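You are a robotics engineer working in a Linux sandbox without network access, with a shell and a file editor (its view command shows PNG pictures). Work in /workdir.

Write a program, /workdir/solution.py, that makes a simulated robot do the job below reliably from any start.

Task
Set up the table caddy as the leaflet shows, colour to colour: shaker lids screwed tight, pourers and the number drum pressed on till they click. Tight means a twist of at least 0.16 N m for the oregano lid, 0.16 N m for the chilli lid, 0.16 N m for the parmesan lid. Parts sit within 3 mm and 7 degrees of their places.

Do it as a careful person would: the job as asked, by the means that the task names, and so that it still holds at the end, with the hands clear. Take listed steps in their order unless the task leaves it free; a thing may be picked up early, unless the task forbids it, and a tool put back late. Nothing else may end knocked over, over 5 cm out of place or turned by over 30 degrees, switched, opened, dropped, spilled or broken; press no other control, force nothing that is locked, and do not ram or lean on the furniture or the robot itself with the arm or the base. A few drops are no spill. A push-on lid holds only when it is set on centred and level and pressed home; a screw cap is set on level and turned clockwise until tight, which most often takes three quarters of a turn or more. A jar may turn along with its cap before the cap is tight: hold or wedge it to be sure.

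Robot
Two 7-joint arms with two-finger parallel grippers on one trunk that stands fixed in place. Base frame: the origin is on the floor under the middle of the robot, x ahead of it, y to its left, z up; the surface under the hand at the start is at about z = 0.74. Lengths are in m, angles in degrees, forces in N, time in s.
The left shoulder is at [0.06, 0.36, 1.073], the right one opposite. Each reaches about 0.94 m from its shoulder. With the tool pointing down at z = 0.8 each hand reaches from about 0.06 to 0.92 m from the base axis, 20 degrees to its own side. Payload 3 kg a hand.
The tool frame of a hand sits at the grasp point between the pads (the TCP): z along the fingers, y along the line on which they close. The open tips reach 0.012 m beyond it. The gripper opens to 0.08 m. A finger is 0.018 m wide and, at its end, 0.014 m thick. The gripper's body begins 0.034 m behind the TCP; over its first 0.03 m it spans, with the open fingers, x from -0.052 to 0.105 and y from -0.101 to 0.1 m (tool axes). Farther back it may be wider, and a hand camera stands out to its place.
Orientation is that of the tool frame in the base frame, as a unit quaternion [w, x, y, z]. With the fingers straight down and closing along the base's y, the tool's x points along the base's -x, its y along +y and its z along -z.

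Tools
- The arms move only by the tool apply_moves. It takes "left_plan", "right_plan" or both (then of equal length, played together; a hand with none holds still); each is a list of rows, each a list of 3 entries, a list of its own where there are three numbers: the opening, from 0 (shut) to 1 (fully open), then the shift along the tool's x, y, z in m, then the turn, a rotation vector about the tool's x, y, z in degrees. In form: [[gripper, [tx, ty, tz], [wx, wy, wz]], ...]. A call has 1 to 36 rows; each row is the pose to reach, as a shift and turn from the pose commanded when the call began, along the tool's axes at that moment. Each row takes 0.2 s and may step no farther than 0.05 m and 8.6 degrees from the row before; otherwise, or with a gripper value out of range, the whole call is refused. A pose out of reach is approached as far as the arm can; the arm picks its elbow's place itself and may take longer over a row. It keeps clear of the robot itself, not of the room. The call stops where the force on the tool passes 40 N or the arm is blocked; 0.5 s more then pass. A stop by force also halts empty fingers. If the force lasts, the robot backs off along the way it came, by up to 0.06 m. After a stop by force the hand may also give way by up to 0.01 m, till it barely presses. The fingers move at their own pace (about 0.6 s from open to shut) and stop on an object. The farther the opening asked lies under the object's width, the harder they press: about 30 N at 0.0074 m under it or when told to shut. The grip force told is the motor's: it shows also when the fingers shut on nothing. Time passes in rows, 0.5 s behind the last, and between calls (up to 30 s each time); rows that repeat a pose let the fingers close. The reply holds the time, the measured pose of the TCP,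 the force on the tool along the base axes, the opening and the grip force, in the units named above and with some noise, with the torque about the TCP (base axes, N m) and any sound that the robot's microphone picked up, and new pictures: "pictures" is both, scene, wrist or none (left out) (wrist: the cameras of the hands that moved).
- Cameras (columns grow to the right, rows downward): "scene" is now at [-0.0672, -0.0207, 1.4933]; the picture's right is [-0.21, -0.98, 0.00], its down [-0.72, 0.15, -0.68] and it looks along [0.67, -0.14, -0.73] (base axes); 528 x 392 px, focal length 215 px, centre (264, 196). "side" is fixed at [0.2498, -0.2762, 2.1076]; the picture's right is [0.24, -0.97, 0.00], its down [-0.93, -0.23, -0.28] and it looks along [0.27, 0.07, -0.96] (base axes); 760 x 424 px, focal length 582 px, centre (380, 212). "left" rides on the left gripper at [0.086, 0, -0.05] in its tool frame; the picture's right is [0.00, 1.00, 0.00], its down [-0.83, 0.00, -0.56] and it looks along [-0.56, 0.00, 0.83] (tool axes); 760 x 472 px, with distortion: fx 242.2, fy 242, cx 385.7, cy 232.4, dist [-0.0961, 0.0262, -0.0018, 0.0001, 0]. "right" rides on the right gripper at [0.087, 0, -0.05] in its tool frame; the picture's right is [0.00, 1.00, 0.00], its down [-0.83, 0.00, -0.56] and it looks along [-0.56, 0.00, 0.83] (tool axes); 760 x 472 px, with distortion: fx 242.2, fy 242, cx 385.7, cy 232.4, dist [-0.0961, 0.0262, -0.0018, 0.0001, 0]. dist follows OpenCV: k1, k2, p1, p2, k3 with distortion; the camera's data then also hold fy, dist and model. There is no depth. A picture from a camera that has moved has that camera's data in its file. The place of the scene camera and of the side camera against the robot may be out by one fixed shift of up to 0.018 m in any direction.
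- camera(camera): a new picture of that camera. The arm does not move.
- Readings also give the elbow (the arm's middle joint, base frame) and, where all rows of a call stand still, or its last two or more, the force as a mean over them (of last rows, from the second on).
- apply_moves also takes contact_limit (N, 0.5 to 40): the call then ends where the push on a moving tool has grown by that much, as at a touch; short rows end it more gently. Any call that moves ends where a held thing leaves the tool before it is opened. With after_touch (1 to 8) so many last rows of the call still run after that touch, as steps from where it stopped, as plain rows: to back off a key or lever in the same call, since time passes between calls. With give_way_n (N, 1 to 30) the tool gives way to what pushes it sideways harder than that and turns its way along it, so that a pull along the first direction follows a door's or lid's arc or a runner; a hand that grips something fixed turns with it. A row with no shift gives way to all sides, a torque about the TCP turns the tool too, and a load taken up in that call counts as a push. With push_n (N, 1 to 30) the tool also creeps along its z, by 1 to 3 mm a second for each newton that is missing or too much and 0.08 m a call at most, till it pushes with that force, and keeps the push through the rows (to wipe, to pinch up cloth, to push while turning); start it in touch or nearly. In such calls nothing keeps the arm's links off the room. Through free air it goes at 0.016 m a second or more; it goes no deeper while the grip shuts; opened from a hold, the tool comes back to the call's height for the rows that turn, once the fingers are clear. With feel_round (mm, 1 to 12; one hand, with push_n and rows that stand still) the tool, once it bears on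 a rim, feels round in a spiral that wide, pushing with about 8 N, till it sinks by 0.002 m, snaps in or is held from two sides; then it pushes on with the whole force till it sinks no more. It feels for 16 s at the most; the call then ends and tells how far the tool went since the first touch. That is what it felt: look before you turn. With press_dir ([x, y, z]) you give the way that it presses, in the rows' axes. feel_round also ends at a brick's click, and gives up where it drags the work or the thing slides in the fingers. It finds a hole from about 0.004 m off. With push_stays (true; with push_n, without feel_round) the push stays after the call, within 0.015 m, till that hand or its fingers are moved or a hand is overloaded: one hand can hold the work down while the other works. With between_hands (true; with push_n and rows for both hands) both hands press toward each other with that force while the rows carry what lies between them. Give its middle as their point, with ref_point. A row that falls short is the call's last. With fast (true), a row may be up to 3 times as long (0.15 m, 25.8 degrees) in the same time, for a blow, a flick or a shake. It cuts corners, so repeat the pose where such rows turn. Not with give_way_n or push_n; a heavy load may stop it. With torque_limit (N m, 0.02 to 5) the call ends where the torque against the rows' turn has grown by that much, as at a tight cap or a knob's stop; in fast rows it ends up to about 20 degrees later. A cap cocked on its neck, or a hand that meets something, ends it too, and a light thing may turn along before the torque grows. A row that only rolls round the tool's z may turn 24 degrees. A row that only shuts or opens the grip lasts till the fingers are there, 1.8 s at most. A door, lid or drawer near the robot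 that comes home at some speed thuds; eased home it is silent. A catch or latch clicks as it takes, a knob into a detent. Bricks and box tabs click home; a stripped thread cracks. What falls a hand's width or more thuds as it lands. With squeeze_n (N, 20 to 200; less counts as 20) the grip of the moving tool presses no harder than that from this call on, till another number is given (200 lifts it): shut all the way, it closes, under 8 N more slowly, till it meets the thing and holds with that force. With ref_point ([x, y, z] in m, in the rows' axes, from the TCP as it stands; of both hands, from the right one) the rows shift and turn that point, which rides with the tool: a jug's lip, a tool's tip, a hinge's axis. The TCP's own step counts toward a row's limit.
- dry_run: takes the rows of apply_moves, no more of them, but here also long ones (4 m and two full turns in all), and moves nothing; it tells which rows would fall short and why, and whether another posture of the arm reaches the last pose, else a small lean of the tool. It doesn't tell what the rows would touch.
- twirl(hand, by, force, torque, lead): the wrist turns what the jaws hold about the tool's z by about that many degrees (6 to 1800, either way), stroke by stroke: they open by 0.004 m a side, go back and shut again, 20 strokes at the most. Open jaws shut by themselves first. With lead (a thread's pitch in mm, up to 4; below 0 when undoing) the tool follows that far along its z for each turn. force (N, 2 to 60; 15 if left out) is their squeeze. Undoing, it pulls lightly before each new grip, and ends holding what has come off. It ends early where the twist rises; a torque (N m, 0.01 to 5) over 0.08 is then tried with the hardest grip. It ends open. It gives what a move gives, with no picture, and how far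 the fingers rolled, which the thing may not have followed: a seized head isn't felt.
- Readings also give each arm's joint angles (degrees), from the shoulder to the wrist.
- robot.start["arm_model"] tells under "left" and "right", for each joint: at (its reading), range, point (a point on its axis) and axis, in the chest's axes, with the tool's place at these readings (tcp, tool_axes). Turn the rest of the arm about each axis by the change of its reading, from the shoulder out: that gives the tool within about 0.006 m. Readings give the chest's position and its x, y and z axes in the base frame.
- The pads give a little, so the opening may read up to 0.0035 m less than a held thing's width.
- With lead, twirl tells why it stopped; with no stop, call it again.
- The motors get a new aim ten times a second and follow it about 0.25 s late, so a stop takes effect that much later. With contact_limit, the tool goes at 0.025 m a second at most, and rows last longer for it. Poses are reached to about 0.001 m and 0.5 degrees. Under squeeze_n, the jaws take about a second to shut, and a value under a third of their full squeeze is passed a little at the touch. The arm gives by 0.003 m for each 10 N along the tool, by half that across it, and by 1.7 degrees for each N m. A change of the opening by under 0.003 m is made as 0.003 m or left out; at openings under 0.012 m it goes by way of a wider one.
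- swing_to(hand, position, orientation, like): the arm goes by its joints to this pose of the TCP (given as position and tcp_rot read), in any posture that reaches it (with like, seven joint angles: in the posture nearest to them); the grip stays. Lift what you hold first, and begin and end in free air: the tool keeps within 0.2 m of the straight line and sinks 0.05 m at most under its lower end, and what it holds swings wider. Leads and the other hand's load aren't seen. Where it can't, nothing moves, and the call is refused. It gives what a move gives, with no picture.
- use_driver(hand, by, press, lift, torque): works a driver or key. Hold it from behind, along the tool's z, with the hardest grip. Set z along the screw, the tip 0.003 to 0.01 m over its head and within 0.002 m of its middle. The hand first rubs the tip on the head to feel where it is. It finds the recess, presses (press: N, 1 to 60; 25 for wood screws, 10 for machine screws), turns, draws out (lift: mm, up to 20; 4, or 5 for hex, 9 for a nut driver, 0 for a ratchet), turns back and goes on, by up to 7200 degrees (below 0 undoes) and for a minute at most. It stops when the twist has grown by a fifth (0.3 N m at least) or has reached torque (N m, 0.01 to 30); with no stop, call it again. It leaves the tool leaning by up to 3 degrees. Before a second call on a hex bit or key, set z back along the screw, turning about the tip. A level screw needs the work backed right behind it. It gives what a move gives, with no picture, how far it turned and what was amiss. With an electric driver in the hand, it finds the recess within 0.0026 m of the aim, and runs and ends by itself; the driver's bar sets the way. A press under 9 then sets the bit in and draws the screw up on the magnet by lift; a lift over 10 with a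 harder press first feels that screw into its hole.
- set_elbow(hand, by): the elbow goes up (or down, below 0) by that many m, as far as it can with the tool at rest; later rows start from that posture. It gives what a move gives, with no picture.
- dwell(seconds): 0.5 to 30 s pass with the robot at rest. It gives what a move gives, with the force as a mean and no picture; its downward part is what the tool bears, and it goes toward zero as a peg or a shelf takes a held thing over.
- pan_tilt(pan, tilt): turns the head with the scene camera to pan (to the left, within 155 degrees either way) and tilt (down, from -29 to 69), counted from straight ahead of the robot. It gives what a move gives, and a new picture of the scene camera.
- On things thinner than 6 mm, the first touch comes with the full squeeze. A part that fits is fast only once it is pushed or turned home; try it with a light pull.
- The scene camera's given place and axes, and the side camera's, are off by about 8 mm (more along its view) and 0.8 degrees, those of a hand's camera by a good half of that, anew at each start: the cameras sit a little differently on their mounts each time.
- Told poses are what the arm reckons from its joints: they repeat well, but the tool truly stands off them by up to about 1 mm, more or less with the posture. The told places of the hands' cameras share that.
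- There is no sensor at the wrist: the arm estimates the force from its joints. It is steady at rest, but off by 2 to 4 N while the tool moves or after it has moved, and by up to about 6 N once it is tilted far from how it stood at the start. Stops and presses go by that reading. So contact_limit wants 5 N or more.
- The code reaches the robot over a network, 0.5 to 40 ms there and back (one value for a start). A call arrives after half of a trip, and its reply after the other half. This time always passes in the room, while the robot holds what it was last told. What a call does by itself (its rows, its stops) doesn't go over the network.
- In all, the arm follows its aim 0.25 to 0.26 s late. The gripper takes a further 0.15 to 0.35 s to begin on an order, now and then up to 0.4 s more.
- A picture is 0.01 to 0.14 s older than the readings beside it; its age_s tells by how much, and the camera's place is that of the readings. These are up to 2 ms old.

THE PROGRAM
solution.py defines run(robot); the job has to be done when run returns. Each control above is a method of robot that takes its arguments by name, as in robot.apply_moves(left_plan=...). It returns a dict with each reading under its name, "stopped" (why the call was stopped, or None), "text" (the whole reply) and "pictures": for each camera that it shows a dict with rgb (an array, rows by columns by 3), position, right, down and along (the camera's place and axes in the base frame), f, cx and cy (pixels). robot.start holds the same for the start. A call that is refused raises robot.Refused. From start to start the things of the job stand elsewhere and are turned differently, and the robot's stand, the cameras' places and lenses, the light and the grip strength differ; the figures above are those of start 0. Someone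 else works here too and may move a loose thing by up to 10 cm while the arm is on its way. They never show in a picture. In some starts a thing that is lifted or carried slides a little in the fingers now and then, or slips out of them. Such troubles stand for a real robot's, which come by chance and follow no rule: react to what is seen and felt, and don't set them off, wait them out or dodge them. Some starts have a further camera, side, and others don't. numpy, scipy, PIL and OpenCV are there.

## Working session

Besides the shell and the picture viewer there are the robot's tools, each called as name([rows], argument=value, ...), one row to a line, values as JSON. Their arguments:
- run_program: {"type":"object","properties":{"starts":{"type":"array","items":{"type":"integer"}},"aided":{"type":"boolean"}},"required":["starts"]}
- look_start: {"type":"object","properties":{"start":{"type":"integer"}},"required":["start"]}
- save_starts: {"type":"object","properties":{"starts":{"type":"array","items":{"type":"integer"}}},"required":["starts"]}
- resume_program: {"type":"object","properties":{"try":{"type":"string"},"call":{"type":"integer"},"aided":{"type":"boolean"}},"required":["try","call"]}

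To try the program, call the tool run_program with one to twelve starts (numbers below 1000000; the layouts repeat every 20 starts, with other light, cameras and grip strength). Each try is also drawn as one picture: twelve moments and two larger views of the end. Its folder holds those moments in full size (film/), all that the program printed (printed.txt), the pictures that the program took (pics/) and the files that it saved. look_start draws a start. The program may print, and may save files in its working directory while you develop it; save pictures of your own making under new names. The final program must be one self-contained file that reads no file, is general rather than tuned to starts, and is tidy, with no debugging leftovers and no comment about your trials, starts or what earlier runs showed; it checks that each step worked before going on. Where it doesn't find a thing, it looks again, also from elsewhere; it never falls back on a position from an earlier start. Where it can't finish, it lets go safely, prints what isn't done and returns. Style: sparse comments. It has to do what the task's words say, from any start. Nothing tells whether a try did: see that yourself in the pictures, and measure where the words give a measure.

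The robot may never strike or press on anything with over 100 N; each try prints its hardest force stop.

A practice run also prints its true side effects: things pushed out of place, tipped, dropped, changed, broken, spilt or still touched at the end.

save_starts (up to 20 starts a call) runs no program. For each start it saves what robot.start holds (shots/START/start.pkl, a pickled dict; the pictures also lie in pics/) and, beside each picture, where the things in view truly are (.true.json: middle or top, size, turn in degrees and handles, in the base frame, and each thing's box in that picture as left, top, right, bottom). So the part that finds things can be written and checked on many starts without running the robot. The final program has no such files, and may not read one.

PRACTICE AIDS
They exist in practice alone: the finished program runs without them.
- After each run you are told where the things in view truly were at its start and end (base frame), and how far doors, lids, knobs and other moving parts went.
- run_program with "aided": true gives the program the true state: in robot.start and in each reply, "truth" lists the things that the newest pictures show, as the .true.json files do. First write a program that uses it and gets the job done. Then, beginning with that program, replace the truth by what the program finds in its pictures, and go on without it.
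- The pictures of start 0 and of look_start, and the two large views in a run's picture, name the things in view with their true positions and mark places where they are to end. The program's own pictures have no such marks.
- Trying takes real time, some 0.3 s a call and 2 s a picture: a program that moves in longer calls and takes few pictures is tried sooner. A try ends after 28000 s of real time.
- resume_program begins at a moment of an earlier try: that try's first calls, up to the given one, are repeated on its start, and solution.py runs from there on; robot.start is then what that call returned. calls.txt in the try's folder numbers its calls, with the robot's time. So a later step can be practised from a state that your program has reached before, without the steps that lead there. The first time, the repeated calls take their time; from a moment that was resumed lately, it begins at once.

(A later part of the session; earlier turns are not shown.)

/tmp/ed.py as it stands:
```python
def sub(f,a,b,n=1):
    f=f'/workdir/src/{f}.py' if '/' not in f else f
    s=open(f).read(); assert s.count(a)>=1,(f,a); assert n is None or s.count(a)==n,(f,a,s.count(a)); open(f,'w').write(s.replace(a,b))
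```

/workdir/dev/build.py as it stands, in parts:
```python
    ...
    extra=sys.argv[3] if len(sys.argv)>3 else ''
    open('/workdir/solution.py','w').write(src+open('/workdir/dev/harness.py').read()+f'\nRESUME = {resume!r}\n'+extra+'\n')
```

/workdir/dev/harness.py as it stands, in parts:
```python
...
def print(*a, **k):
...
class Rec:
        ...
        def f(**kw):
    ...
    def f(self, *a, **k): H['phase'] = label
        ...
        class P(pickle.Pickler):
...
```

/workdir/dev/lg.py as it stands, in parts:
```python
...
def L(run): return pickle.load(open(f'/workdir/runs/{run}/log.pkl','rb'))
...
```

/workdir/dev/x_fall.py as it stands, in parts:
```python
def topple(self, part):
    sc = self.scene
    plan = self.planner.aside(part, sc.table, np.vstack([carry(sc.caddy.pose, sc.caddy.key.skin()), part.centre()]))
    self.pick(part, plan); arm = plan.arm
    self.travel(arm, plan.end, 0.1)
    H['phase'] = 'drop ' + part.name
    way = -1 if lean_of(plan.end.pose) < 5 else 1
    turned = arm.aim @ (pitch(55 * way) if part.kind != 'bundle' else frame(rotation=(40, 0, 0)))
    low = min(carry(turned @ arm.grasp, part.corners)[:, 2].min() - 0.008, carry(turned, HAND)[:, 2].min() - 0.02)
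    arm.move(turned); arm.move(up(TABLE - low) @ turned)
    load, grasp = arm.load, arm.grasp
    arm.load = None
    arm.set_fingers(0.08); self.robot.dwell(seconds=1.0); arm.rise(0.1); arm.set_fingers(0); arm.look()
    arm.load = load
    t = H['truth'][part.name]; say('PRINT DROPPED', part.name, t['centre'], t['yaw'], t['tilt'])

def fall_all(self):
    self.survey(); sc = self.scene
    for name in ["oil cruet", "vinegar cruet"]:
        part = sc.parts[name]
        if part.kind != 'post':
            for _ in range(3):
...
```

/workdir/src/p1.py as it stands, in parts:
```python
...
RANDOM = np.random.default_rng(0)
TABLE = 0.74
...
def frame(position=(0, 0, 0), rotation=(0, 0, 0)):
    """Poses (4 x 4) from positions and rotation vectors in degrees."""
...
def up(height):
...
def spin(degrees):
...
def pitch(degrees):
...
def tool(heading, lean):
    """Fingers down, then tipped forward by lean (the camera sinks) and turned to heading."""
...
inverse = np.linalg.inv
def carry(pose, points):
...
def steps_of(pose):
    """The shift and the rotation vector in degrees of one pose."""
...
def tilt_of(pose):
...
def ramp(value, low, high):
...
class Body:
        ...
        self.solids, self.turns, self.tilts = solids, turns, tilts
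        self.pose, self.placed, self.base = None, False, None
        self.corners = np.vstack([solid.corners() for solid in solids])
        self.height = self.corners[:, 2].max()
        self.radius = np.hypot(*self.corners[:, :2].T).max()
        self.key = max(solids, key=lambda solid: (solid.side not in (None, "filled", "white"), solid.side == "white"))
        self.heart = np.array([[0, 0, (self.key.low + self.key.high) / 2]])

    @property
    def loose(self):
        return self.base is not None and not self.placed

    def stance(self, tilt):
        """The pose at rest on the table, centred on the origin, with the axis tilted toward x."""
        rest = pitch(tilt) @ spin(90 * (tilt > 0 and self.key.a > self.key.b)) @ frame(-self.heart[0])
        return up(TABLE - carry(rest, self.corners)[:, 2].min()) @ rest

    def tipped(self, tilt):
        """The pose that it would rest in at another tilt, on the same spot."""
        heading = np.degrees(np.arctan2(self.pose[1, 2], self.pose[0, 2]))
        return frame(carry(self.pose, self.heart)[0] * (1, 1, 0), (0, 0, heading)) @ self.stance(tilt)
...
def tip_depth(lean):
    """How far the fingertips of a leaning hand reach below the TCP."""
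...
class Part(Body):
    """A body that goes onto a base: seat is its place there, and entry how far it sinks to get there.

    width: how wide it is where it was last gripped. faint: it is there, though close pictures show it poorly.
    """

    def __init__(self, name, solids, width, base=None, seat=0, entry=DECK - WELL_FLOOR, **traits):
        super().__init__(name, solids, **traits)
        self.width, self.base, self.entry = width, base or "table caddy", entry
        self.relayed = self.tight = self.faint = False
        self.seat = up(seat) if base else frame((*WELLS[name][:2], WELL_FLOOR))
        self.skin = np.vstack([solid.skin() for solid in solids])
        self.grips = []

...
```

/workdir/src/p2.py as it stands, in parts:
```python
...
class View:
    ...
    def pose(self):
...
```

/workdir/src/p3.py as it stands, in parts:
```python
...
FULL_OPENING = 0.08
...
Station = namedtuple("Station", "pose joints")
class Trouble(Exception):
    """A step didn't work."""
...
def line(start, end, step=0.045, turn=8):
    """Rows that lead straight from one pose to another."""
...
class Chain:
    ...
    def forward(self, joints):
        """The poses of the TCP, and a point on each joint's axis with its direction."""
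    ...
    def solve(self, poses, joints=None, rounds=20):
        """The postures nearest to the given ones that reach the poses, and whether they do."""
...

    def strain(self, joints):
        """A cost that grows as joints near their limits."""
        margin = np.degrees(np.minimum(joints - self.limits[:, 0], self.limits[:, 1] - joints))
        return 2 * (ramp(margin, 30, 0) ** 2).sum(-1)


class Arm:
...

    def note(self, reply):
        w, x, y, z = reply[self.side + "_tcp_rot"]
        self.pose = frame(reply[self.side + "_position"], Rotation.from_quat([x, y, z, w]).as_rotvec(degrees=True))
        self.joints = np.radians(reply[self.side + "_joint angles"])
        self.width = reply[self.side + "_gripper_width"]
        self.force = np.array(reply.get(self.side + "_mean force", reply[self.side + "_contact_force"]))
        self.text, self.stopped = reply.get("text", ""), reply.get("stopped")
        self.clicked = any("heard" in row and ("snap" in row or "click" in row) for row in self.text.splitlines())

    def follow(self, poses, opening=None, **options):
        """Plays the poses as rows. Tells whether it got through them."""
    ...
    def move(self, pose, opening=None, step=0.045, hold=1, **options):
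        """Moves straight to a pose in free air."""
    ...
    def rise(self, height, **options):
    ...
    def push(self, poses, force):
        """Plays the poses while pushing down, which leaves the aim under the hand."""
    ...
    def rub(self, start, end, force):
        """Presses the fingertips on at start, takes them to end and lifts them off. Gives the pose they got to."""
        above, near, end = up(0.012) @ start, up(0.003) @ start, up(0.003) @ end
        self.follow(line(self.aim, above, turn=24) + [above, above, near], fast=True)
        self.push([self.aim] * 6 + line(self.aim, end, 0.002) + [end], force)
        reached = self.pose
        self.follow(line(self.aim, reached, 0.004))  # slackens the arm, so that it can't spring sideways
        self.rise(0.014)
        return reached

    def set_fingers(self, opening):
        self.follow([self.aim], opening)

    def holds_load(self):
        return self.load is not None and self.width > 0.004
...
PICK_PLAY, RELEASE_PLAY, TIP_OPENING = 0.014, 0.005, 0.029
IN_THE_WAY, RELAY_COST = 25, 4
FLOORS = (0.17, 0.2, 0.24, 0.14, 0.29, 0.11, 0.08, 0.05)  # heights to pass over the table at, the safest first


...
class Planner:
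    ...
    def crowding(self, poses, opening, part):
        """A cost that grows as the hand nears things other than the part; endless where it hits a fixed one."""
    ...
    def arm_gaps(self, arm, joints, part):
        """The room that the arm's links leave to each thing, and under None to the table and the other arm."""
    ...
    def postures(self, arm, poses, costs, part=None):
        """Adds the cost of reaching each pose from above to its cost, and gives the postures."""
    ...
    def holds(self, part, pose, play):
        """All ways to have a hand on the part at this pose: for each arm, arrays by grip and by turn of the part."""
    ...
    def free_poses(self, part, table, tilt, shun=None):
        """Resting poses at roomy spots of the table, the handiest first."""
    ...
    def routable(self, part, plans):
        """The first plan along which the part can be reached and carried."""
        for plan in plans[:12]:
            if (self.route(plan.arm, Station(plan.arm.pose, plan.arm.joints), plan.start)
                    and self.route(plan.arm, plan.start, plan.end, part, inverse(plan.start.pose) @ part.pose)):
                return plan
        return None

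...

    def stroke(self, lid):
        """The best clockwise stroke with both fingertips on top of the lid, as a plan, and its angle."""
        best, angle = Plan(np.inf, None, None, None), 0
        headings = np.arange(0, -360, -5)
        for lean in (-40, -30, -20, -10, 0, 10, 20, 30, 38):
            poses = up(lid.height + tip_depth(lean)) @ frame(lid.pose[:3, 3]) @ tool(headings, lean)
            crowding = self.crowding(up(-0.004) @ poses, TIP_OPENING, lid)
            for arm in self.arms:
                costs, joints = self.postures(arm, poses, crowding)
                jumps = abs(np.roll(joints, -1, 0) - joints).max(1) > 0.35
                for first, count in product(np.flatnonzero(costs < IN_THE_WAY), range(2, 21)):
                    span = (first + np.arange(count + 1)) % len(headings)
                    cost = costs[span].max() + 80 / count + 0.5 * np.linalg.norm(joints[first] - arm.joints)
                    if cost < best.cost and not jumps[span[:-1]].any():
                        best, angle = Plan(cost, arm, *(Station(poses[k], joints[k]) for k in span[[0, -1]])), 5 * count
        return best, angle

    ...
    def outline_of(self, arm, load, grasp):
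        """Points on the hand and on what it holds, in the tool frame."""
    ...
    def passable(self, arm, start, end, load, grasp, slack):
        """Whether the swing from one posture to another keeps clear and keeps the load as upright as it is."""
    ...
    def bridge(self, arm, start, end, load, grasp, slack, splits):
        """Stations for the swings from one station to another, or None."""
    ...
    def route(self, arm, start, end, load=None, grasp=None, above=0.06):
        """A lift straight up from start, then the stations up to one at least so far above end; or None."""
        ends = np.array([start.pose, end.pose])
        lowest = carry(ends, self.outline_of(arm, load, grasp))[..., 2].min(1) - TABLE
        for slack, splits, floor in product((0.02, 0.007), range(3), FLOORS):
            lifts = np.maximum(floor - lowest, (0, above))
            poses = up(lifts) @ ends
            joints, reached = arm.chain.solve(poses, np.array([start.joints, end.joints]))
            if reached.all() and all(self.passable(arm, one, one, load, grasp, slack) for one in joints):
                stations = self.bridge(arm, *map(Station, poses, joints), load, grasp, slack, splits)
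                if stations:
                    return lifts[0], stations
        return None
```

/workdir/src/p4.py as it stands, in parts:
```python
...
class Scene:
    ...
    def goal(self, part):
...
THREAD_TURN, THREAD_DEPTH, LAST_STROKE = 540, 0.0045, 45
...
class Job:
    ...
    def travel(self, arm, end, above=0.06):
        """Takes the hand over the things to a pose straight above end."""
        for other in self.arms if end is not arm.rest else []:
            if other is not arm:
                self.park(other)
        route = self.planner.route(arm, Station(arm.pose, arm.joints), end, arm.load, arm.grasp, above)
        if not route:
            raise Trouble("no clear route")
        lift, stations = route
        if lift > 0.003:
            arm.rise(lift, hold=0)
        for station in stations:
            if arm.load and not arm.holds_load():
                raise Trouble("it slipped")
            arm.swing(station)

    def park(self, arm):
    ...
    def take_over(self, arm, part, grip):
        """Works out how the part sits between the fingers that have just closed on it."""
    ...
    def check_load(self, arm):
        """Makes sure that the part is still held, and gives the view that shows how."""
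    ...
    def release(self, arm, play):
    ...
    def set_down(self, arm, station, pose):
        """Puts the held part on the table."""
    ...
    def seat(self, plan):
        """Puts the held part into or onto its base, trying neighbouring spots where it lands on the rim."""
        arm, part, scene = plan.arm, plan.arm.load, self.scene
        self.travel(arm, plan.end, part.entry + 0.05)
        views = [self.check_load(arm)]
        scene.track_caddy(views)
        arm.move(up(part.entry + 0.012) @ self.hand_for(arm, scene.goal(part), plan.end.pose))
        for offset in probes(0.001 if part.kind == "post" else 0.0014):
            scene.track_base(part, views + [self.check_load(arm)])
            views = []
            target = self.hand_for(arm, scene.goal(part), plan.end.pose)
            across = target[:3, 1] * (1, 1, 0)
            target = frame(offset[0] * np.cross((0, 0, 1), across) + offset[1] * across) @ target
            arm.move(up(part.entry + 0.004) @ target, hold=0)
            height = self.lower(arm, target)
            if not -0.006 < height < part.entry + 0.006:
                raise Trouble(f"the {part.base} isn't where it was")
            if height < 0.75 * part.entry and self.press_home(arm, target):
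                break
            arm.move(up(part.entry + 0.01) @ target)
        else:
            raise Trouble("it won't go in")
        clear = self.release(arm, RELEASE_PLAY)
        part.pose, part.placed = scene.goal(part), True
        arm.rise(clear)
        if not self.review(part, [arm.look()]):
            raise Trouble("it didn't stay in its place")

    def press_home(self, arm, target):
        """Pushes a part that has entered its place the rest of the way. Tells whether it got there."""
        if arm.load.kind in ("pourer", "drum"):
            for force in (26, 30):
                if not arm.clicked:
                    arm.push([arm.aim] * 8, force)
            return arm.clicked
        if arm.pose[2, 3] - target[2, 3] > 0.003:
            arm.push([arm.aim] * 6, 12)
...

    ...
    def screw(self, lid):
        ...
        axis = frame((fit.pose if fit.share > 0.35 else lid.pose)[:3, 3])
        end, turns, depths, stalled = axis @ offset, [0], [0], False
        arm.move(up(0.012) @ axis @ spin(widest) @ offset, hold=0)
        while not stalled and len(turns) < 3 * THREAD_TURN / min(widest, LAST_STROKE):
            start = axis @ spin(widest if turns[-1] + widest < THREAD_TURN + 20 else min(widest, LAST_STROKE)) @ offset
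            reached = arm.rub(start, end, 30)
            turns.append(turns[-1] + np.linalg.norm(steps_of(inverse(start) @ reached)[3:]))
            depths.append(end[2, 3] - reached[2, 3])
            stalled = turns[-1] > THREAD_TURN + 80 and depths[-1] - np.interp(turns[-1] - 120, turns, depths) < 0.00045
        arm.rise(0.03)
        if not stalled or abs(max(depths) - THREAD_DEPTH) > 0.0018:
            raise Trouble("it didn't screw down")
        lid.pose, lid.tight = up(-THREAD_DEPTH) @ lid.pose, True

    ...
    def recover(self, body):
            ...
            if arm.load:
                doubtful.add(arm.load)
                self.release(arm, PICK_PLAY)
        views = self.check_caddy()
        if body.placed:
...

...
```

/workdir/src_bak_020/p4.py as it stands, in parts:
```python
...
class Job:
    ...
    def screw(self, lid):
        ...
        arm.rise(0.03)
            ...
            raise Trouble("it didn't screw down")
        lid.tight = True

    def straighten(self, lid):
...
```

```bash
cd /workdir && cat >> dev/lg.py <<'E'
def state(run,n):
    class U(pickle.Unpickler):
        def persistent_load(s,k): return globals()[k]
    return U(open(f'/workdir/runs/{run}/state_{n}.pkl','rb')).load()
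E
cat > /tmp/t1.py <<'E'
exec(open('/workdir/dev/lg.py').read())
j=state('026_start41',406); arm=j.arms[1]; P=j.planner
print(np.degrees(arm.joints), np.degrees(arm.rest.joints))
st=Station(arm.pose,arm.joints)
ends=np.array([st.pose,arm.rest.pose]); lowest=carry(ends,P.outline_of(arm,None,None))[...,2].min(1)-TABLE
for floor in FLOORS:
    lifts=np.maximum(floor-lowest,(0,0)); poses=up(lifts)@ends
    q,ok=arm.chain.solve(poses,np.array([st.joints,arm.rest.joints]))
    print(floor,lifts,ok,np.degrees(q[0]).round(),[P.passable(arm,o,o,None,None,.007) for o in q],[bool(P.bridge(arm,*map(Station,poses,q),None,None,.007,s)) for s in range(5)])
E
python3 /tmp/t1.py; python3 dev/lg.py 026_start56 728 746 | cut -c1-260; sed -n 520,560p runs/026_start56/dev.txt | cut -c1-200
```

```text
[  53.9   49.4  -38.4   87.6 -100.3  -30.3  110.6] [-26.589 -55.177   0.    156.441  -0.002  78.737 -26.59 ]
0.17 [0.052 0.   ] [False  True] [  54.   43.  -37.   88. -108.  -30.  116.] [True, True] [False, True, True, True, True]
0.2 [0.082 0.   ] [False  True] [  54.   40.  -38.   90. -110.  -30.  116.] [True, True] [False, True, True, True, True]
0.24 [0.122 0.   ] [False  True] [  56.   36.  -39.   91. -111.  -30.  116.] [True, True] [False, True, True, True, True]
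0.14 [0.022 0.   ] [False  True] [  53.   47.  -37.   86. -107.  -30.  116.] [True, True] [False, False, True, True, True]
0.29 [0.172 0.   ] [False  True] [  58.   31.  -41.   93. -112.  -30.  116.] [True, True] [False, True, True, True, True]
0.11 [0. 0.] [ True  True] [  54.   49.  -38.   88. -101.  -30.  111.] [True, True] [False, False, False, False, False]
0.08 [0. 0.] [ True  True] [  54.   49.  -38.   88. -101.  -30.  111.] [True, True] [False, False, False, False, False]
0.05 [0. 0.] [ True  True] [  54.   49.  -38.   88. -101.  -30.  111.] [True, True] [False, False, False, False, False]
728 apply_moves right 1 rows last 0.00 [-0. -0.  0.] [-0.  0.  0.] {} -> [0.515 0.209 0.757] lean -30 head -30 w 0.0435 F [-0.5, 1.2, -0.1] q [40. 64.  7. 66. 26. 62. 60.] 
729 apply_moves right 2 rows last 0.00 [-0. -0.  0.] [-0.  0.  0.] {} -> [0.515 0.209 0.757] lean -30 head -30 w 0.0435 F [-0.2, 0.9, -0.2] q [40. 64.  7. 66. 26. 62. 60.] 
730 camera right 
731 apply_moves right 5 rows last 0.00 [ 0.1   -0.    -0.173] [-0.  0.  0.] {} -> [0.515 0.209 0.956] lean -30 head -30 w 0.0435 F [0.5, 1.2, -0.5] q [39. 45.  8. 70. 24. 75. 67.] 
732 swing_to right  -> [ 0.731 -0.047  0.957] lean -30 head -47 w 0.0435 F [-1.0, 1.0, -0.5] q [15. 53.  5. 55. 24. 86. 61.] 
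733 camera right 
734 apply_moves right 4 rows last 0.00 [-0.052 -0.     0.089] [-0.  -0.1  0. ] {} -> [ 0.732 -0.046  0.853] lean -30 head -47 w 0.0435 F [-0.7, 0.4, 0.0] q [16. 60.  5. 57. 24. 77. 58.] 
735 camera right 
736 apply_moves right 1 rows last 0.00 [-0.004  0.     0.007] [ 0.  0. -0.] {} -> [ 0.732 -0.046  0.846] lean -30 head -47 w 0.0435 F [-0.4, 1.4, 1.0] q [16. 61.  5. 56. 24. 77. 57.] 
737 apply_moves right 8 rows last 0.00 [-0.01  -0.     0.018] [-0. -0.  0.] {'contact_limit': 7} -> [ 0.732 -0.046  0.834] lean -30 head -47 w 0.0435 F [-0.5, 0.6, 0.9] q [16. 62.  5. 56. 24. 76. 57.] stopped in row 6 (right hand): the force
738 apply_moves right 1 rows last 0.62 [0. 0. 0.] [ 0. -0. -0.] {} -> [ 0.732 -0.046  0.834] lean -30 head -47 w 0.0506 F [-0.1, 0.7, 0.7] q [16. 62.  5. 56. 24. 76. 57.] 
739 apply_moves right 2 rows last 0.62 [ 0.012  0.    -0.022] [ 0. -0. -0.] {} -> [ 0.732 -0.046  0.859] lean -30 head -47 w 0.0506 F [-1.1, 1.4, 0.5] q [16. 60.  5. 57. 24. 78. 58.] 
740 camera right 
741 apply_moves right 3 rows last 0.62 [ 0.048  0.    -0.083] [ 0. -0. -0.] {} -> [ 0.732 -0.046  0.955] lean -30 head -47 w 0.0506 F [-0.6, 1.1, -0.6] q [15. 54.  5. 54. 23. 86. 62.] 
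742 swing_to right  -> [ 0.592 -0.006  0.97 ] lean 0 head -30 w 0.0506 F [-0.3, 1.5, 0.6] q [ 34.  21.  -0. 105.   0.  54.  64.] 
743 camera right 
744 swing_to right  -> [ 0.732 -0.046  0.924] lean 20 head 165 w 0.0506 F [-0.4, 0.6, 0.1] q [  20.   64.    5.   38.    8.   94. -143.] 
745 apply_moves right 1 rows last 0.36 [0. 0. 0.] [-0. -0.  0.] {} -> [ 0.732 -0.046  0.924] lean 20 head 165 w 0.0294 F [-0.4, 0.7, 0.2] q [  20.   64.    5.   38.    8.   94. -143.] 
746 camera right 
[700 802s]    caddy 0.98/51 moved [ 0.  -0.1  0.1] [0.7 0.2 0.5] tilt 0.0/0
[700 802s]    shaker 0.11/56 moved [ 0. -0.  0.] [0.5 0.6 0.5] tilt 0.0/0
[702 805s]   lower h=6.2 stop dev [ 0.6 -0.7] F [0.2 0.9 0.7] true off x 0.5 y 4.0 z 0.832 tilt 180
[704 806s]    load 0.79/58 [ 0.1  0.2  0.   0.   0.  -0. ] [-0.1 -0.4 -0.1] tilt 0.2/180
[704 806s]    caddy 1.00/41 moved [-0.1 -0.1  0. ] [0.7 0.1 0.5] tilt 0.0/0
[704 806s]    shaker 0.21/58 moved [ 0.1 -0.   0. ] [0.5 0.5 0.5] tilt 0.0/0
[706 808s]   lower h=6.4 stop dev [ 1.1 -0.5] F [-0.3  1.8  0.7] true off x 0.7 y -2.1 z 0.832 tilt 180
[707 809s] PRINT chilli lid: it won't go in
[707 809s] RECOVER
[707 809s]   set down
[710 814s]    load 0.75/59 [-0.1  0.2  0.1  0.  -0.  -0. ] [ 0.1 -1.   0.2] tilt 0.1/180
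[712 817s]   lower h=0.0 stop dev [ 0.9 -0.4] F [ 0.4  1.5 -0.2] true off x -267.2 y -68.4 z 0.748 tilt 180
[717 823s] HUNT chilli lid
[721 827s]  hunted [ 0.5 -1.8  0. ] tilt 0.0/180 (old)
[721 827s] ===== parmesan lid
[721 827s]  pick parmesan lid right cost 2.8 lean -30>-30 head -30>-47
[723 830s]    confirm parmesan lid True 0.94/0.94 moved 2 [0.5 0.  0. ] tilt 0.0/0 (old)
[726 833s]    confirm parmesan lid True 0.76/0.76 moved 1 [0.  0.9 0. ] tilt 0.0/0 (old)
[729 838s]   closed w=0.0435 [0.4 0.3 0. ] tilt 0.0/0 (old)
[730 838s]   grasp [ 0.2  0.  -0. ] tilt 0.1/0 (old) seen 0.59/58 [-3.   0.3  1.8  0.   0.3  0. ]
[733 841s]    load 0.79/58 [-0.7  0.2  0.6 -0.  -0.   0. ] [ 216.2 -255.9  199.6] tilt 0.3/0 (old)
[733 841s]    caddy 0.95/111 moved [ 0.1 -0.4 -0.1] [ 0.8 -0.5  0.4] tilt 0.0/0 (old)
[735 842s]    load 0.76/58 [-0.4  0.1  0.5 -0.  -0.1  0. ] [ 216.3 -255.1   95.7] tilt 0.2/0 (old)
[735 842s]    caddy 0.93/203 moved [0.3 0.1 0. ] [ 1.1 -0.4  0.5] tilt 0.0/0 (old)
[735 842s]    shaker 0.00/87 moved [0. 0. 0.] [ 0.9 -0.1  0.5] tilt 0.0/0 (old)
[737 845s]   lower h=-0.6 stop dev [-0.3  0. ] F [-0.5  0.6  0.9] true off x 333.9 y 14.2 z 0.748 tilt 0
[740 847s] PRINT parmesan lid: no clear route
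[740 847s] RECOVER
[743 850s] ===== parmesan lid
[746 858s]    caddy 0.93/94 moved [-0.6 -1.  -0.1] [ 0.3 -1.3  0.3] tilt 0.0/0 (old)
[746 858s]    lid 0.56/85 moved [ 0.1 -0.3  0. ] [ 216.2 -256.3   77.3] tilt 0.0/0 (old)
[749 863s]    stroke z 0.847 [-8.2 -2.2 31.4] [([0.515, 0.209, 0.748], -39.0), ([0.731, -0.046, 0.786], -19.0)]
[753 870s]    stroke z 0.8469 [-6.5  0.6 30.5] [([0.515, 0.209, 0.748], -39.0), ([0.731, -0.046, 0.786], -19.0)]
[757 877s]    stroke z 0.8464 [-7.6 -1.  30.8] [([0.515, 0.209, 0.748], -39.0), ([0.731, -0.046, 0.786], -19.0)]
[761 884s]    stroke z 0.8462 [-8.3 -0.3 30.9] [([0.515, 0.209, 0.748], -39.0), ([0.731, -0.046, 0.786], -19.0)]
[765 891s]    stroke z 0.8458 [-8.  -3.1 30.8] [([0.515, 0.209, 0.748], -39.0), ([0.731, -0.046, 0.786], -19.0)]
[769 897s]    stroke z 0.8455 [-7.6 -2.5 29.9] [([0.515, 0.209, 0.748], -39.0), ([0.731, -0.046, 0.786], -19.0)]
[773 904s]    stroke z 0.8455 [-7.7  0.9 30.5] [([0.515, 0.209, 0.748], -39.0), ([0.731, -0.046, 0.786], -19.0)]
[777 911s]    stroke z 0.8452 [-9.5 -1.  30.4] [([0.515, 0.209, 0.748], -39.0), ([0.731, -0.046, 0.786], -19.0)]
[781 917s]    stroke z 0.8448 [-7.2 -1.9 31. ] [([0.515, 0.209, 0.748], -39.0), ([0.731, -0.046, 0.786], -19.0)]
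[785 924s]    stroke z 0.8444 [-8.4 -2.  30.3] [([0.515, 0.209, 0.748], -39.0), ([0.731, -0.046, 0.786], -19.0)]
```

```bash
cd /workdir && cp -r src src_bak_026 && cat > /tmp/e1.py <<'E'
exec(open('/tmp/ed.py').read())
sub('p3','''        """Presses the fingertips on at start, takes them to end and lifts them off. Gives the pose they got to."""
        above, near, end = up(0.012) @ start, up(0.003) @ start, up(0.003) @ end
        self.follow(line(self.aim, above, turn=24) + [above, above, near], fast=True)
        self.push([self.aim] * 6 + line(self.aim, end, 0.002) + [end], force)
        reached = self.pose
        self.follow(line(self.aim, reached, 0.004))  # slackens the arm, so that it can't spring sideways
        self.rise(0.014)
        return reached
''','''        """Presses the fingertips on at start, takes them to end and lifts them off.

        Gives the angle that they turned by and the height that they ended at; None if start can't be reached.
        """
        above, near, end = up(0.012) @ start, up(0.003) @ start, up(0.003) @ end
        if not self.follow(line(self.aim, above, turn=24) + [above, above, near], fast=True):
            return None
        self.push([self.aim] * 6 + line(self.aim, end, 0.002) + [end], force)
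        reached = self.pose
        self.follow(line(self.aim, reached, 0.004))  # slackens the arm, so that it can't spring sideways
        self.rise(0.014)
        return np.linalg.norm(steps_of(inverse(start) @ reached)[3:]), reached[2, 3]
''')
E
python3 - <<'E'
exec(open('/workdir/dev/lg.py').read())
for run in sorted(os.listdir('/workdir/runs')):
    if run[:3] not in ('021','023','026') or not os.path.exists(f'/workdir/runs/{run}/log.pkl'): continue
    for n,name,kw,r in L(run)['log']:
        if 'out of reach' in r['text'] or (r.get('stopped') and 'contact_limit' not in kw): print(run,n,name,{k:v for k,v in kw.items() if 'plan' not in k and k!='press_dir'},[l[:150] for l in r['text'].split('\n') if 'out of reach' in l],str(r.get('stopped'))[:100])
E
```

```text
021_start30 480 swing_to {'hand': 'right', 'position': [0.589706300892398, -0.042901753441650106, 0.9641853040314855], 'orientation': [np.float64(0.08361497291365123), np.float64(-0.2810630567555086), np.float64(0.9557235136970073), np.float64(0.024589831202050355)], 'like': [30.778003435141997, 14.65152409299399, 0.07890957808522864, 118.96447211635365, 0.5325587874364863, 36.389345478477885, -2.320276323710024]} [] stopped (right hand): the held thing left the tool; the commanded pose is now the measured one
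023_start30 44 apply_moves {} [] stopped in row 3 (left hand): the held thing left the tool; the commanded pose is now the measured o
023_start39 310 apply_moves {'push_n': 30} [] stopped in row 12 (right hand): the force on the tool passed its limit at 40 N (the readings are fro
023_start39 444 apply_moves {} [] stopped in row 4 (left hand): the held thing left the tool; the commanded pose is now the measured o
026_start41 374 apply_moves {'fast': True} ['left hand out of reach, approached as far as the arm can: row 1 (row 1: joint 7 at its end (1 is at the shoulder); short by 0.0 m and 8.0 degrees)'] None
026_start41 386 apply_moves {'fast': True} ['left hand out of reach, approached as far as the arm can: row 1 (row 1: joint 7 at its end (1 is at the shoulder); short by 0.0 m and 8.0 degrees)'] None
026_start41 390 apply_moves {'fast': True} ['left hand out of reach, approached as far as the arm can: row 1 (row 1: joint 6, 7 at its end (1 is at the shoulder); short by 0.002 m and 11.0 degree'] None
026_start41 394 apply_moves {'fast': True} ['left hand out of reach, approached as far as the arm can: row 1 (row 1: joint 7 at its end (1 is at the shoulder); short by 0.001 m and 12.0 degrees)'] None
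026_start41 398 apply_moves {'fast': True} ['left hand out of reach, approached as far as the arm can: row 1 (row 1: joint 7 at its end (1 is at the shoulder); short by 0.001 m and 11.0 degrees)'] None
026_start41 402 apply_moves {'fast': True} ['left hand out of reach, approached as far as the arm can: row 1 (row 1: joint 7 at its end (1 is at the shoulder); short by 0.001 m and 11.0 degrees)'] None
026_start42 462 apply_moves {} [] stopped in row 4 (right hand): the held thing left the tool; the commanded pose is now the measured 
026_start44 67 apply_moves {} [] stopped in row 3 (right hand): the held thing left the tool; the commanded pose is now the measured 
026_start44 85 apply_moves {} [] stopped in row 4 (right hand): the held thing left the tool; the commanded pose is now the measured 
026_start48 64 apply_moves {} [] stopped in row 4 (left hand): the held thing left the tool; the commanded pose is now the measured o
026_start48 428 apply_moves {'push_n': 30} [] stopped in row 13 (left hand): the force on the tool passed its limit at 40 N (the readings are from
026_start56 303 apply_moves {} [] stopped in row 4 (right hand): the held thing left the tool; the commanded pose is now the measured 
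026_start56 403 swing_to {'hand': 'right', 'position': [0.700017660421212, -0.10504895915961424, 0.9264014629928087], 'orientation': [np.float64(-0.11993634427123975), np.float64(0.8126962401138847), np.float64(-0.5409978880024211), np.float64(-0.18017041878323328)], 'like': [13.38860358683228, 35.44695436178151, 3.490732710238615, 90.06869079916339, 26.504289608070795, 60.312314560630384, -110.88173113577882]} [] stopped (right hand): the held thing left the tool; the commanded pose is now the measured one
026_start56 906 apply_moves {} [] stopped in row 4 (right hand): the held thing left the tool; the commanded pose is now the measured 
```

```bash
cd /workdir && cat > /tmp/e1.py <<'E'
exec(open('/tmp/ed.py').read())
sub('p3','''        """Presses the fingertips on at start, takes them to end and lifts them off. Gives the pose they got to."""
        above, near, end = up(0.012) @ start, up(0.003) @ start, up(0.003) @ end
        self.follow(line(self.aim, above, turn=24) + [above, above, near], fast=True)
''','''        """Presses the fingertips on at start, takes them to end and lifts them off. Gives the pose they got to."""
        above, near, end = up(0.012) @ start, up(0.003) @ start, up(0.003) @ end
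        if not self.follow(line(self.aim, above, turn=24) + [above, above, near], fast=True):
            raise Trouble(f"the {self.side} hand can't get back to the start of its stroke")
''')
sub('p3','''    def strain(self, joints):
        """A cost that grows as joints near their limits."""
        margin = np.degrees(np.minimum(joints - self.limits[:, 0], self.limits[:, 1] - joints))
        return 2 * (ramp(margin, 30, 0) ** 2).sum(-1)
''','''    def margins(self, joints):
        """How many degrees each joint is from its nearer limit."""
        return np.degrees(np.minimum(joints - self.limits[:, 0], self.limits[:, 1] - joints))

    def strain(self, joints):
        return 2 * (ramp(self.margins(joints), 30, 0) ** 2).sum(-1)
''')
sub('p3','''                costs, joints = self.postures(arm, poses, crowding)
                jumps =''','''                costs, joints = self.postures(arm, poses, crowding)
                costs[arm.chain.margins(joints)[:, 6] < 12] = np.inf
                jumps =''')
sub('p4','''        end, turns, depths, stalled = axis @ offset, [0], [0], False
        arm.move(up(0.012) @ axis @ spin(widest) @ offset, hold=0)
        while not stalled and len(turns) < 3 * THREAD_TURN / min(widest, LAST_STROKE):
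            start = axis @ spin(widest if turns[-1] + widest < THREAD_TURN + 20 else min(widest, LAST_STROKE)) @ offset
            reached = arm.rub(start, end, 30)
            turns.append(turns[-1] + np.linalg.norm(steps_of(inverse(start) @ reached)[3:]))
            depths.append(end[2, 3] - reached[2, 3])
            stalled = turns[-1] > THREAD_TURN + 80 and depths[-1] - np.interp(turns[-1] - 120, turns, depths) < 0.00045
        arm.rise(0.03)
        if not stalled or abs(max(depths) - THREAD_DEPTH) > 0.0018:
            raise Trouble("it didn't screw down")
''','''        turns, depths, top, stalled = lid.turned, lid.sunk, None, False
        arm.move(up(0.012) @ axis @ spin(widest) @ offset, hold=0)
        for _ in range(3 * THREAD_TURN // min(widest, LAST_STROKE)):
            start = axis @ spin(widest if turns[-1] + widest < THREAD_TURN + 20 else min(widest, LAST_STROKE)) @ offset
            reached = arm.rub(start, axis @ offset, 30)
            turns.append(turns[-1] + np.linalg.norm(steps_of(inverse(start) @ reached)[3:]))
            if top is None:
                before, after = THREAD_DEPTH * ramp(np.array(turns[-2:]), 0, THREAD_TURN)
                top = reached[2, 3] + depths[-1] + after - before
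            depths.append(top - reached[2, 3])
            stalled = turns[-1] > THREAD_TURN + 80 and depths[-1] - np.interp(turns[-1] - 120, turns, depths) < 0.00045
            if stalled:
                break
        arm.rise(0.03)
        if not stalled or max(depths) < THREAD_DEPTH - 0.0006:
            raise Trouble("it didn't screw down")
''')
E
python3 /tmp/e1.py; grep -n "tight" src/*.py dev/harness.py | cut -c1-170
```

```text
src/p1.py:320:        self.relayed = self.tight = self.faint = False
src/p3.py:284:            tight = np.max([np.where(gap > 0.001, 3 * ramp(gap, 0.04, 0) ** 2, blocked_by(body))
src/p3.py:286:            effort = arm.chain.strain(both).reshape(2, -1).max(0) + tight.reshape(2, -1).max(0)
src/p4.py:287:                part.placed = part.tight = False
src/p4.py:462:        lid.pose, lid.tight = up(-THREAD_DEPTH) @ lid.pose, True
src/p4.py:540:            if not part.tight:
dev/harness.py:104:        keep = {x: getattr(p, x) for x in ('pose', 'placed', 'relayed', 'tight', 'faint') if hasattr(p, x)}
```

```bash
cd /workdir && cat > /tmp/e2.py <<'E'
exec(open('/tmp/ed.py').read())
sub('p4','''        turns, depths, top, stalled = lid.turned, lid.sunk, None, False
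''','''        (turns, depths), top, stalled = lid.progress, None, False
''')
sub('p4','''            depths.append(top - reached[2, 3])
''','''            depths.append(top - reached[2, 3])
            lid.pose = up(depths[-2] - depths[-1]) @ lid.pose
''')
sub('p4','''        lid.pose, lid.tight = up(-THREAD_DEPTH) @ lid.pose, True
''','''        lid.tight = True
''')
sub('p4','''        part.pose, part.placed = scene.goal(part), True
        arm.rise(clear)''','''        part.pose, part.placed, part.progress = scene.goal(part), True, ([0], [0])
        arm.rise(clear)''')
sub('p1','''        self.relayed = self.tight = self.faint = False
''','''        self.relayed = self.tight = self.faint = False
        self.progress = None
''')
sub('p1','''    width: how wide it is where it was last gripped. faint: it is there, though close pictures show it poorly.
''','''    width: how wide it is where it was last gripped. faint: it is there, though close pictures show it poorly.
    progress: how far a lid had turned, and how far it had sunk, after each stroke.
''')
sub('/workdir/dev/harness.py',"'tight', 'faint')","'tight', 'faint', 'progress', 'lost')")
E
python3 /tmp/e2.py; cat > /tmp/t2.py <<'E'
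exec(open('/workdir/dev/lg.py').read())
def detA(self, arm, end, above):
    here = Station(arm.pose, arm.joints)
    spots = [(0.5, 0.2 * arm.sign, 1.1), (*arm.pose[:2, 3], 1.05), (0.4, 0, 1.1)]
    poses = (frame(spots)[:, None] @ tool(np.arange(0, 360, 45), 0)).reshape(-1, 4, 4)
    joints, reached = arm.chain.solve(poses)
    far = np.maximum(abs(joints - arm.joints).max(1), abs(joints - end.joints).max(1))
    for k in np.argsort(far):
        if reached[k]:
            via = Station(poses[k], joints[k])
            second = self.route(arm, via, end, above=above)
            first = second and second[0] < 0.003 and self.route(arm, here, via, above=0)
            if first: return first[0], first[1] + second[1]
def detB(self, arm, end, above):
    lifts = np.array([0.12, 0.08, 0.04, 0.02, 0])
    raised, reached = arm.chain.solve(up(lifts) @ arm.pose, np.tile(arm.joints, (5, 1)))
    lift, start = (lifts[reached][0], raised[reached][0]) if reached.any() else (0, arm.joints)
    for spread in np.linspace(0.1, 0.5, 150):
        joints = start + RANDOM.random() * (end.joints - start) / 2 + spread * RANDOM.standard_normal(7)
        via = Station(arm.chain.forward(joints[None])[0][0], joints)
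        if arm.chain.margins(joints).min() > 5 and via.pose[2,3] > TABLE+0.25 and self.passable(arm, start, joints, None, None, 0.003):
            route = self.route(arm, via, end, above=above)
            if route and route[0] < 0.003: return lift, [via] + route[1]
rng=np.random.default_rng(1)
for run,n in (('026_start41',406),('026_start56',721),('026_start62',None)):
    if n is None: n=sorted(int(f.split('_')[-1][:-4]) for f in glob.glob(f'/workdir/runs/{run}/state_*.pkl'))[-1]
    j=state(run,n); P=j.planner; P.mishaps=[]
    if n==406:
        arm=j.arms[1]
        for d in (detA,detB): t=time.time(); r=d(P,arm,arm.rest,0); print('stuck',d.__name__,r and (r[0],len(r[1])),round(time.time()-t,1))
    for arm in j.arms:
        pool=[arm.rest]
        for lid in [p for p in j.scene.parts.values() if p.kind in('lid','dispenser')]:
            poses=np.concatenate([up(lid.height+tip_depth(l)+.03)@frame(lid.pose[:3,3])@tool(np.arange(0,360,10),l) for l in (-40,-20,0,20,38)])
            c,q=P.postures(arm,poses,P.crowding(poses,.03,lid)); pool+=[Station(p,x) for p,x,k in zip(poses,q,c) if k<8]
        fails=0; ok={detA:[],detB:[]}
        for t in range(150):
            a,b=(pool[i] for i in rng.integers(len(pool),size=2))
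            if t%3==0: b=arm.rest
            q,r=arm.chain.solve(a.pose[None],a.joints[None]+.35*rng.standard_normal(7))
            if not r[0] or min(g.min() for g in P.arm_gaps(arm,q,None).values())<0: continue
            arm.pose,arm.joints=a.pose,q[0]
            if not P.route(arm,Station(a.pose,q[0]),b,above=.03):
                for d in ok: t0=time.time(); r=d(P,arm,b,.03); ok[d].append((bool(r),round(time.time()-t0,1)))
        print(run,arm.side,len(pool),{d.__name__:v for d,v in ok.items()},flush=True)
E
timeout 550 python3 /tmp/t2.py
```

```text
stuck detA (np.float64(0.0), 3) 0.3
stuck detB (np.float64(0.0), 3) 0.1
026_start41 right 452 {'detA': [], 'detB': []}
026_start41 left 295 {'detA': [], 'detB': []}
026_start56 right 653 {'detA': [(True, 0.0)], 'detB': [(True, 0.0)]}
026_start56 left 345 {'detA': [], 'detB': []}
026_start62 right 291 {'detA': [], 'detB': []}
026_start62 left 156 {'detA': [], 'detB': []}
```

```bash
cd /workdir && cat > /tmp/e3.py <<'E'
exec(open('/tmp/ed.py').read())
sub('p3','''                if stations:
                    return lifts[0], stations
        return None
''','''                if stations:
                    return lifts[0], stations
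        return None

    def detour(self, arm, end, above):
        """A route for an empty hand by way of an easy posture; or None."""
        spots = (0.5, 0.2 * arm.sign, 1.1), (*arm.pose[:2, 3], 1.05), (0.4, 0, 1.1)
        poses = (frame(spots)[:, None] @ tool(np.arange(0, 360, 45), 0)).reshape(-1, 4, 4)
        joints, reached = arm.chain.solve(poses)
        for k in np.argsort(np.maximum(abs(joints - arm.joints), abs(joints - end.joints)).max(1)):
            via = Station(poses[k], joints[k])
            second = reached[k] and self.route(arm, via, end, above=above)
            first = second and second[0] < 0.003 and self.route(arm, arm.station, via, above=0)
            if first:
                return first[0], first[1] + second[1]
        return None
''')
sub('p3','''    def note(self, reply):''','''    @property
    def station(self):
        return Station(self.pose, self.joints)

    def note(self, reply):''')
sub('p3','''Station(plan.arm.pose, plan.arm.joints), plan.start)''','''plan.arm.station, plan.start)''')
sub('p4','''Station(arm.pose, arm.joints)''','''arm.station''',2)
sub('p4','''            if other is not arm:
                self.park(other)
        route = self.planner.route(arm, arm.station, end, arm.load, arm.grasp, above)
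''','''            if other is not arm and not other.load:
                self.park(other)
        route = self.planner.route(arm, arm.station, end, arm.load, arm.grasp, above)
        route = route or not arm.load and self.planner.detour(arm, end, above)
''')
sub('p3','''    def stroke(self, lid):''','''    def hand_over(self, giver, taker, table):
        """How the part passes end for end to the taker, who sets it down.

        Gives the stations of both hands as they meet, the taker's station at the table and the part's pose there.
        """
        part, held = giver.load, inverse(giver.grasp)
        upright = next(k for k, grip in enumerate(part.grips) if tilt_of(grip.pose) > 179)
        heading = np.degrees(np.arctan2(-held[0, 1], held[1, 1]))
        places = frame(MEETING, (-90 * giver.sign, 0, 0)) @ spin(np.tile(np.arange(0, 360, 15), 2))
        flipped = places @ up(part.height) @ pitch(180) @ spin(np.repeat((90, -90), len(places) // 2))
        poses = places @ spin(-heading) @ held, flipped @ part.grips[upright].pose
        costs, joints = zip(*(self.postures(arm, hands, self.crowding(hands, FULL_OPENING, part), part)
                              for arm, hands in zip((giver, taker), poses)))
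        best = sum(costs).argmin()
        for pose in self.free_poses(part, table, 0) if np.isfinite(sum(costs)[best]) else []:
            cost, hands, postures = (item[upright] for item in self.holds(part, pose, PICK_PLAY)[taker])
            k = (cost + 0.3 * np.linalg.norm(postures - joints[1][best], axis=1)).argmin()
            if cost[k] < IN_THE_WAY:
                return *(Station(a[best], b[best]) for a, b in zip(poses, joints)), Station(hands[k], postures[k]), pose
        raise Trouble("no way to turn it over")

    def stroke(self, lid):''')
sub('p3','''IN_THE_WAY, RELAY_COST = 25, 4
''','''IN_THE_WAY, RELAY_COST = 25, 4
MEETING = (0.42, 0, 1.04)  # where a part passes from hand to hand
''')
sub('p4','''        else:
            raise Trouble("it won't go in")
''','''        else:
            if part.dropped and part.kind in ("lid", "drum"):
                self.turn_over(arm)
            raise Trouble("it won't go in")
''')
sub('p4','''    def press_home(self, arm, target):''','''    def turn_over(self, giver):
        """Passes a part that has landed upside down to the other hand, which sets it down the right way up."""
        part, taker = giver.load, next(arm for arm in self.arms if arm is not giver)
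        offer, take, berth, rest = self.planner.hand_over(giver, taker, self.scene.table)
        flip, grip = up(part.height) @ pitch(180), inverse(offer.pose @ giver.grasp) @ take.pose
        self.travel(giver, offer, 0)
        self.check_load(giver)
        back = frame((0, 0.1 * taker.sign, 0))
        self.travel(taker, take._replace(pose=back @ part.pose @ grip), 0)
        self.check_load(giver)
        taker.move(back @ part.pose @ grip, part.width + PICK_PLAY)
        taker.move(part.pose @ grip, step=0.005, contact_limit=12)
        self.close(taker, part)
        self.release(giver, PICK_PLAY)
        giver.move(inverse(back) @ giver.aim)
        part.pose, taker.origin = part.pose @ flip, (berth, rest)
        self.take_over(taker, part, inverse(flip) @ grip)
        self.set_down(taker, berth, rest)

    def press_home(self, arm, target):''')
sub('p4','''        arm.set_fingers(0)
        arm.move(arm.aim)
        if abs(arm.width - part.width) > 0.005:
            arm.set_fingers(opening)
            part.faint = False
            raise Trouble("the fingers didn't close on it")
        arm.origin = plan.start._replace(pose=target), part.pose
        self.take_over(arm, part, grip)
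''','''        self.close(arm, part)
        arm.origin = plan.start._replace(pose=target), part.pose
        self.take_over(arm, part, grip)

    def close(self, arm, part):
        arm.set_fingers(0)
        arm.move(arm.aim)
        if abs(arm.width - part.width) > 0.005:
            arm.set_fingers(part.width + PICK_PLAY)
            part.faint = False
            raise Trouble("the fingers didn't close on it")
''')
sub('p4','''                doubtful.add(arm.load)
''','''                doubtful.add(arm.load)
                arm.load.dropped = True
''')
sub('p1','self.relayed = self.tight = self.faint = False','self.relayed = self.tight = self.faint = self.dropped = False')
sub('/workdir/dev/harness.py',"'lost')","'dropped')")
E
python3 /tmp/e3.py; grep -n "=====\|PRINT\|HUNT\|hunted" runs/026_start56/dev.txt | cut -c1-140 | sed -n 8,60p; ls runs/026_start56/*.pkl | sed 's/.*state_//' | sort -n | tr '\n' ' '
```

```text
150:[268 366s] ===== number drum
166:[289 391s] ===== chilli shaker
173:[303 412s] PRINT chilli shaker: the right arm was held up: stopped in row 4 (right hand): the held thing left the tool; the commanded po
175:[307 417s] HUNT chilli shaker
176:[312 424s]  hunted [-0.7  0.6  0.3] tilt 90.0/90
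177:[312 424s] ===== chilli shaker
186:[329 450s] ===== chilli shaker
197:[350 478s] ===== parmesan shaker
208:[371 506s] ===== oregano shaker
219:[391 529s] ===== chilli lid
226:[403 543s] PRINT chilli lid: the right arm was held up: stopped (right hand): the held thing left the tool; the commanded pose is now th
229:[408 550s] HUNT chilli lid
230:[412 553s]  hunted [0.8 1.4 0. ] tilt 0.0/180
231:[412 553s] ===== chilli lid
315:[501 626s] PRINT chilli lid: it won't go in
321:[511 638s] HUNT chilli lid
322:[515 642s]  hunted [1.3 0.4 0. ] tilt 0.0/180
323:[515 642s] ===== chilli lid
436:[604 715s] PRINT chilli lid: it won't go in
441:[614 729s] HUNT chilli lid
442:[618 732s]  hunted [0.7 0.8 0. ] tilt 0.0/180
443:[618 732s] ===== chilli lid
527:[707 809s] PRINT chilli lid: it won't go in
532:[717 823s] HUNT chilli lid
533:[721 827s]  hunted [ 0.5 -1.8  0. ] tilt 0.0/180 (old)
534:[721 827s] ===== parmesan lid
546:[740 847s] PRINT parmesan lid: no clear route
548:[743 850s] ===== parmesan lid
573:[823 984s] ===== oregano lid
609:[896 1096s] ===== toothpick dispenser
617:[906 1109s] PRINT toothpick dispenser: the right arm was held up: stopped in row 4 (right hand): the held thing left the tool; the comma
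619:[910 1113s] HUNT toothpick dispenser
620:[914 1117s]  hunted [-41.6 -38.2 -20. ] tilt 90.0/0 (old)
621:[914 1117s] ===== toothpick dispenser
630:[931 1138s] ===== toothpick dispenser
642:[963 1183s] ===== chilli lid
727:[1053 1261s] PRINT chilli lid: it won't go in
732:[1063 1273s] HUNT chilli lid
733:[1067 1276s]  hunted [0.7 0.9 0. ] tilt 0.0/180
734:[1067 1276s] ===== chilli lid
835:[1156 1349s] PRINT chilli lid: it won't go in
840:[1166 1360s] HUNT chilli lid
841:[1170 1363s]  hunted [0.3 1.  0. ] tilt 0.0/180
842:[1170 1363s] ===== chilli lid
929:[1259 1441s] PRINT chilli lid: it won't go in
934:[1269 1452s] HUNT chilli lid
935:[1273 1457s]  hunted [ 2.  -2.4  0. ] tilt 0.0/180 (old)
936:[1273 1457s] ===== chilli lid
1021:[1362 1534s] PRINT chilli lid: it won't go in
1026:[1372 1545s] HUNT chilli lid
1027:[1376 1550s]  hunted [-0.4 -0.1  0. ] tilt 0.0/180
1028:[1384 1562s] PRINT Not done: chilli lid
runs/026_start56/log.pkl 81.pkl 101.pkl 122.pkl 144.pkl 166.pkl 186.pkl 204.pkl 268.pkl 289.pkl 312.pkl 329.pkl 350.pkl 371.pkl 391.pkl 412.pkl 515.pkl 618.pkl 721.pkl 743.pkl 823.pkl 896.pkl 914.pkl 931.pkl 963.pkl 1067.pkl 1170.pkl 1273.pkl 
```

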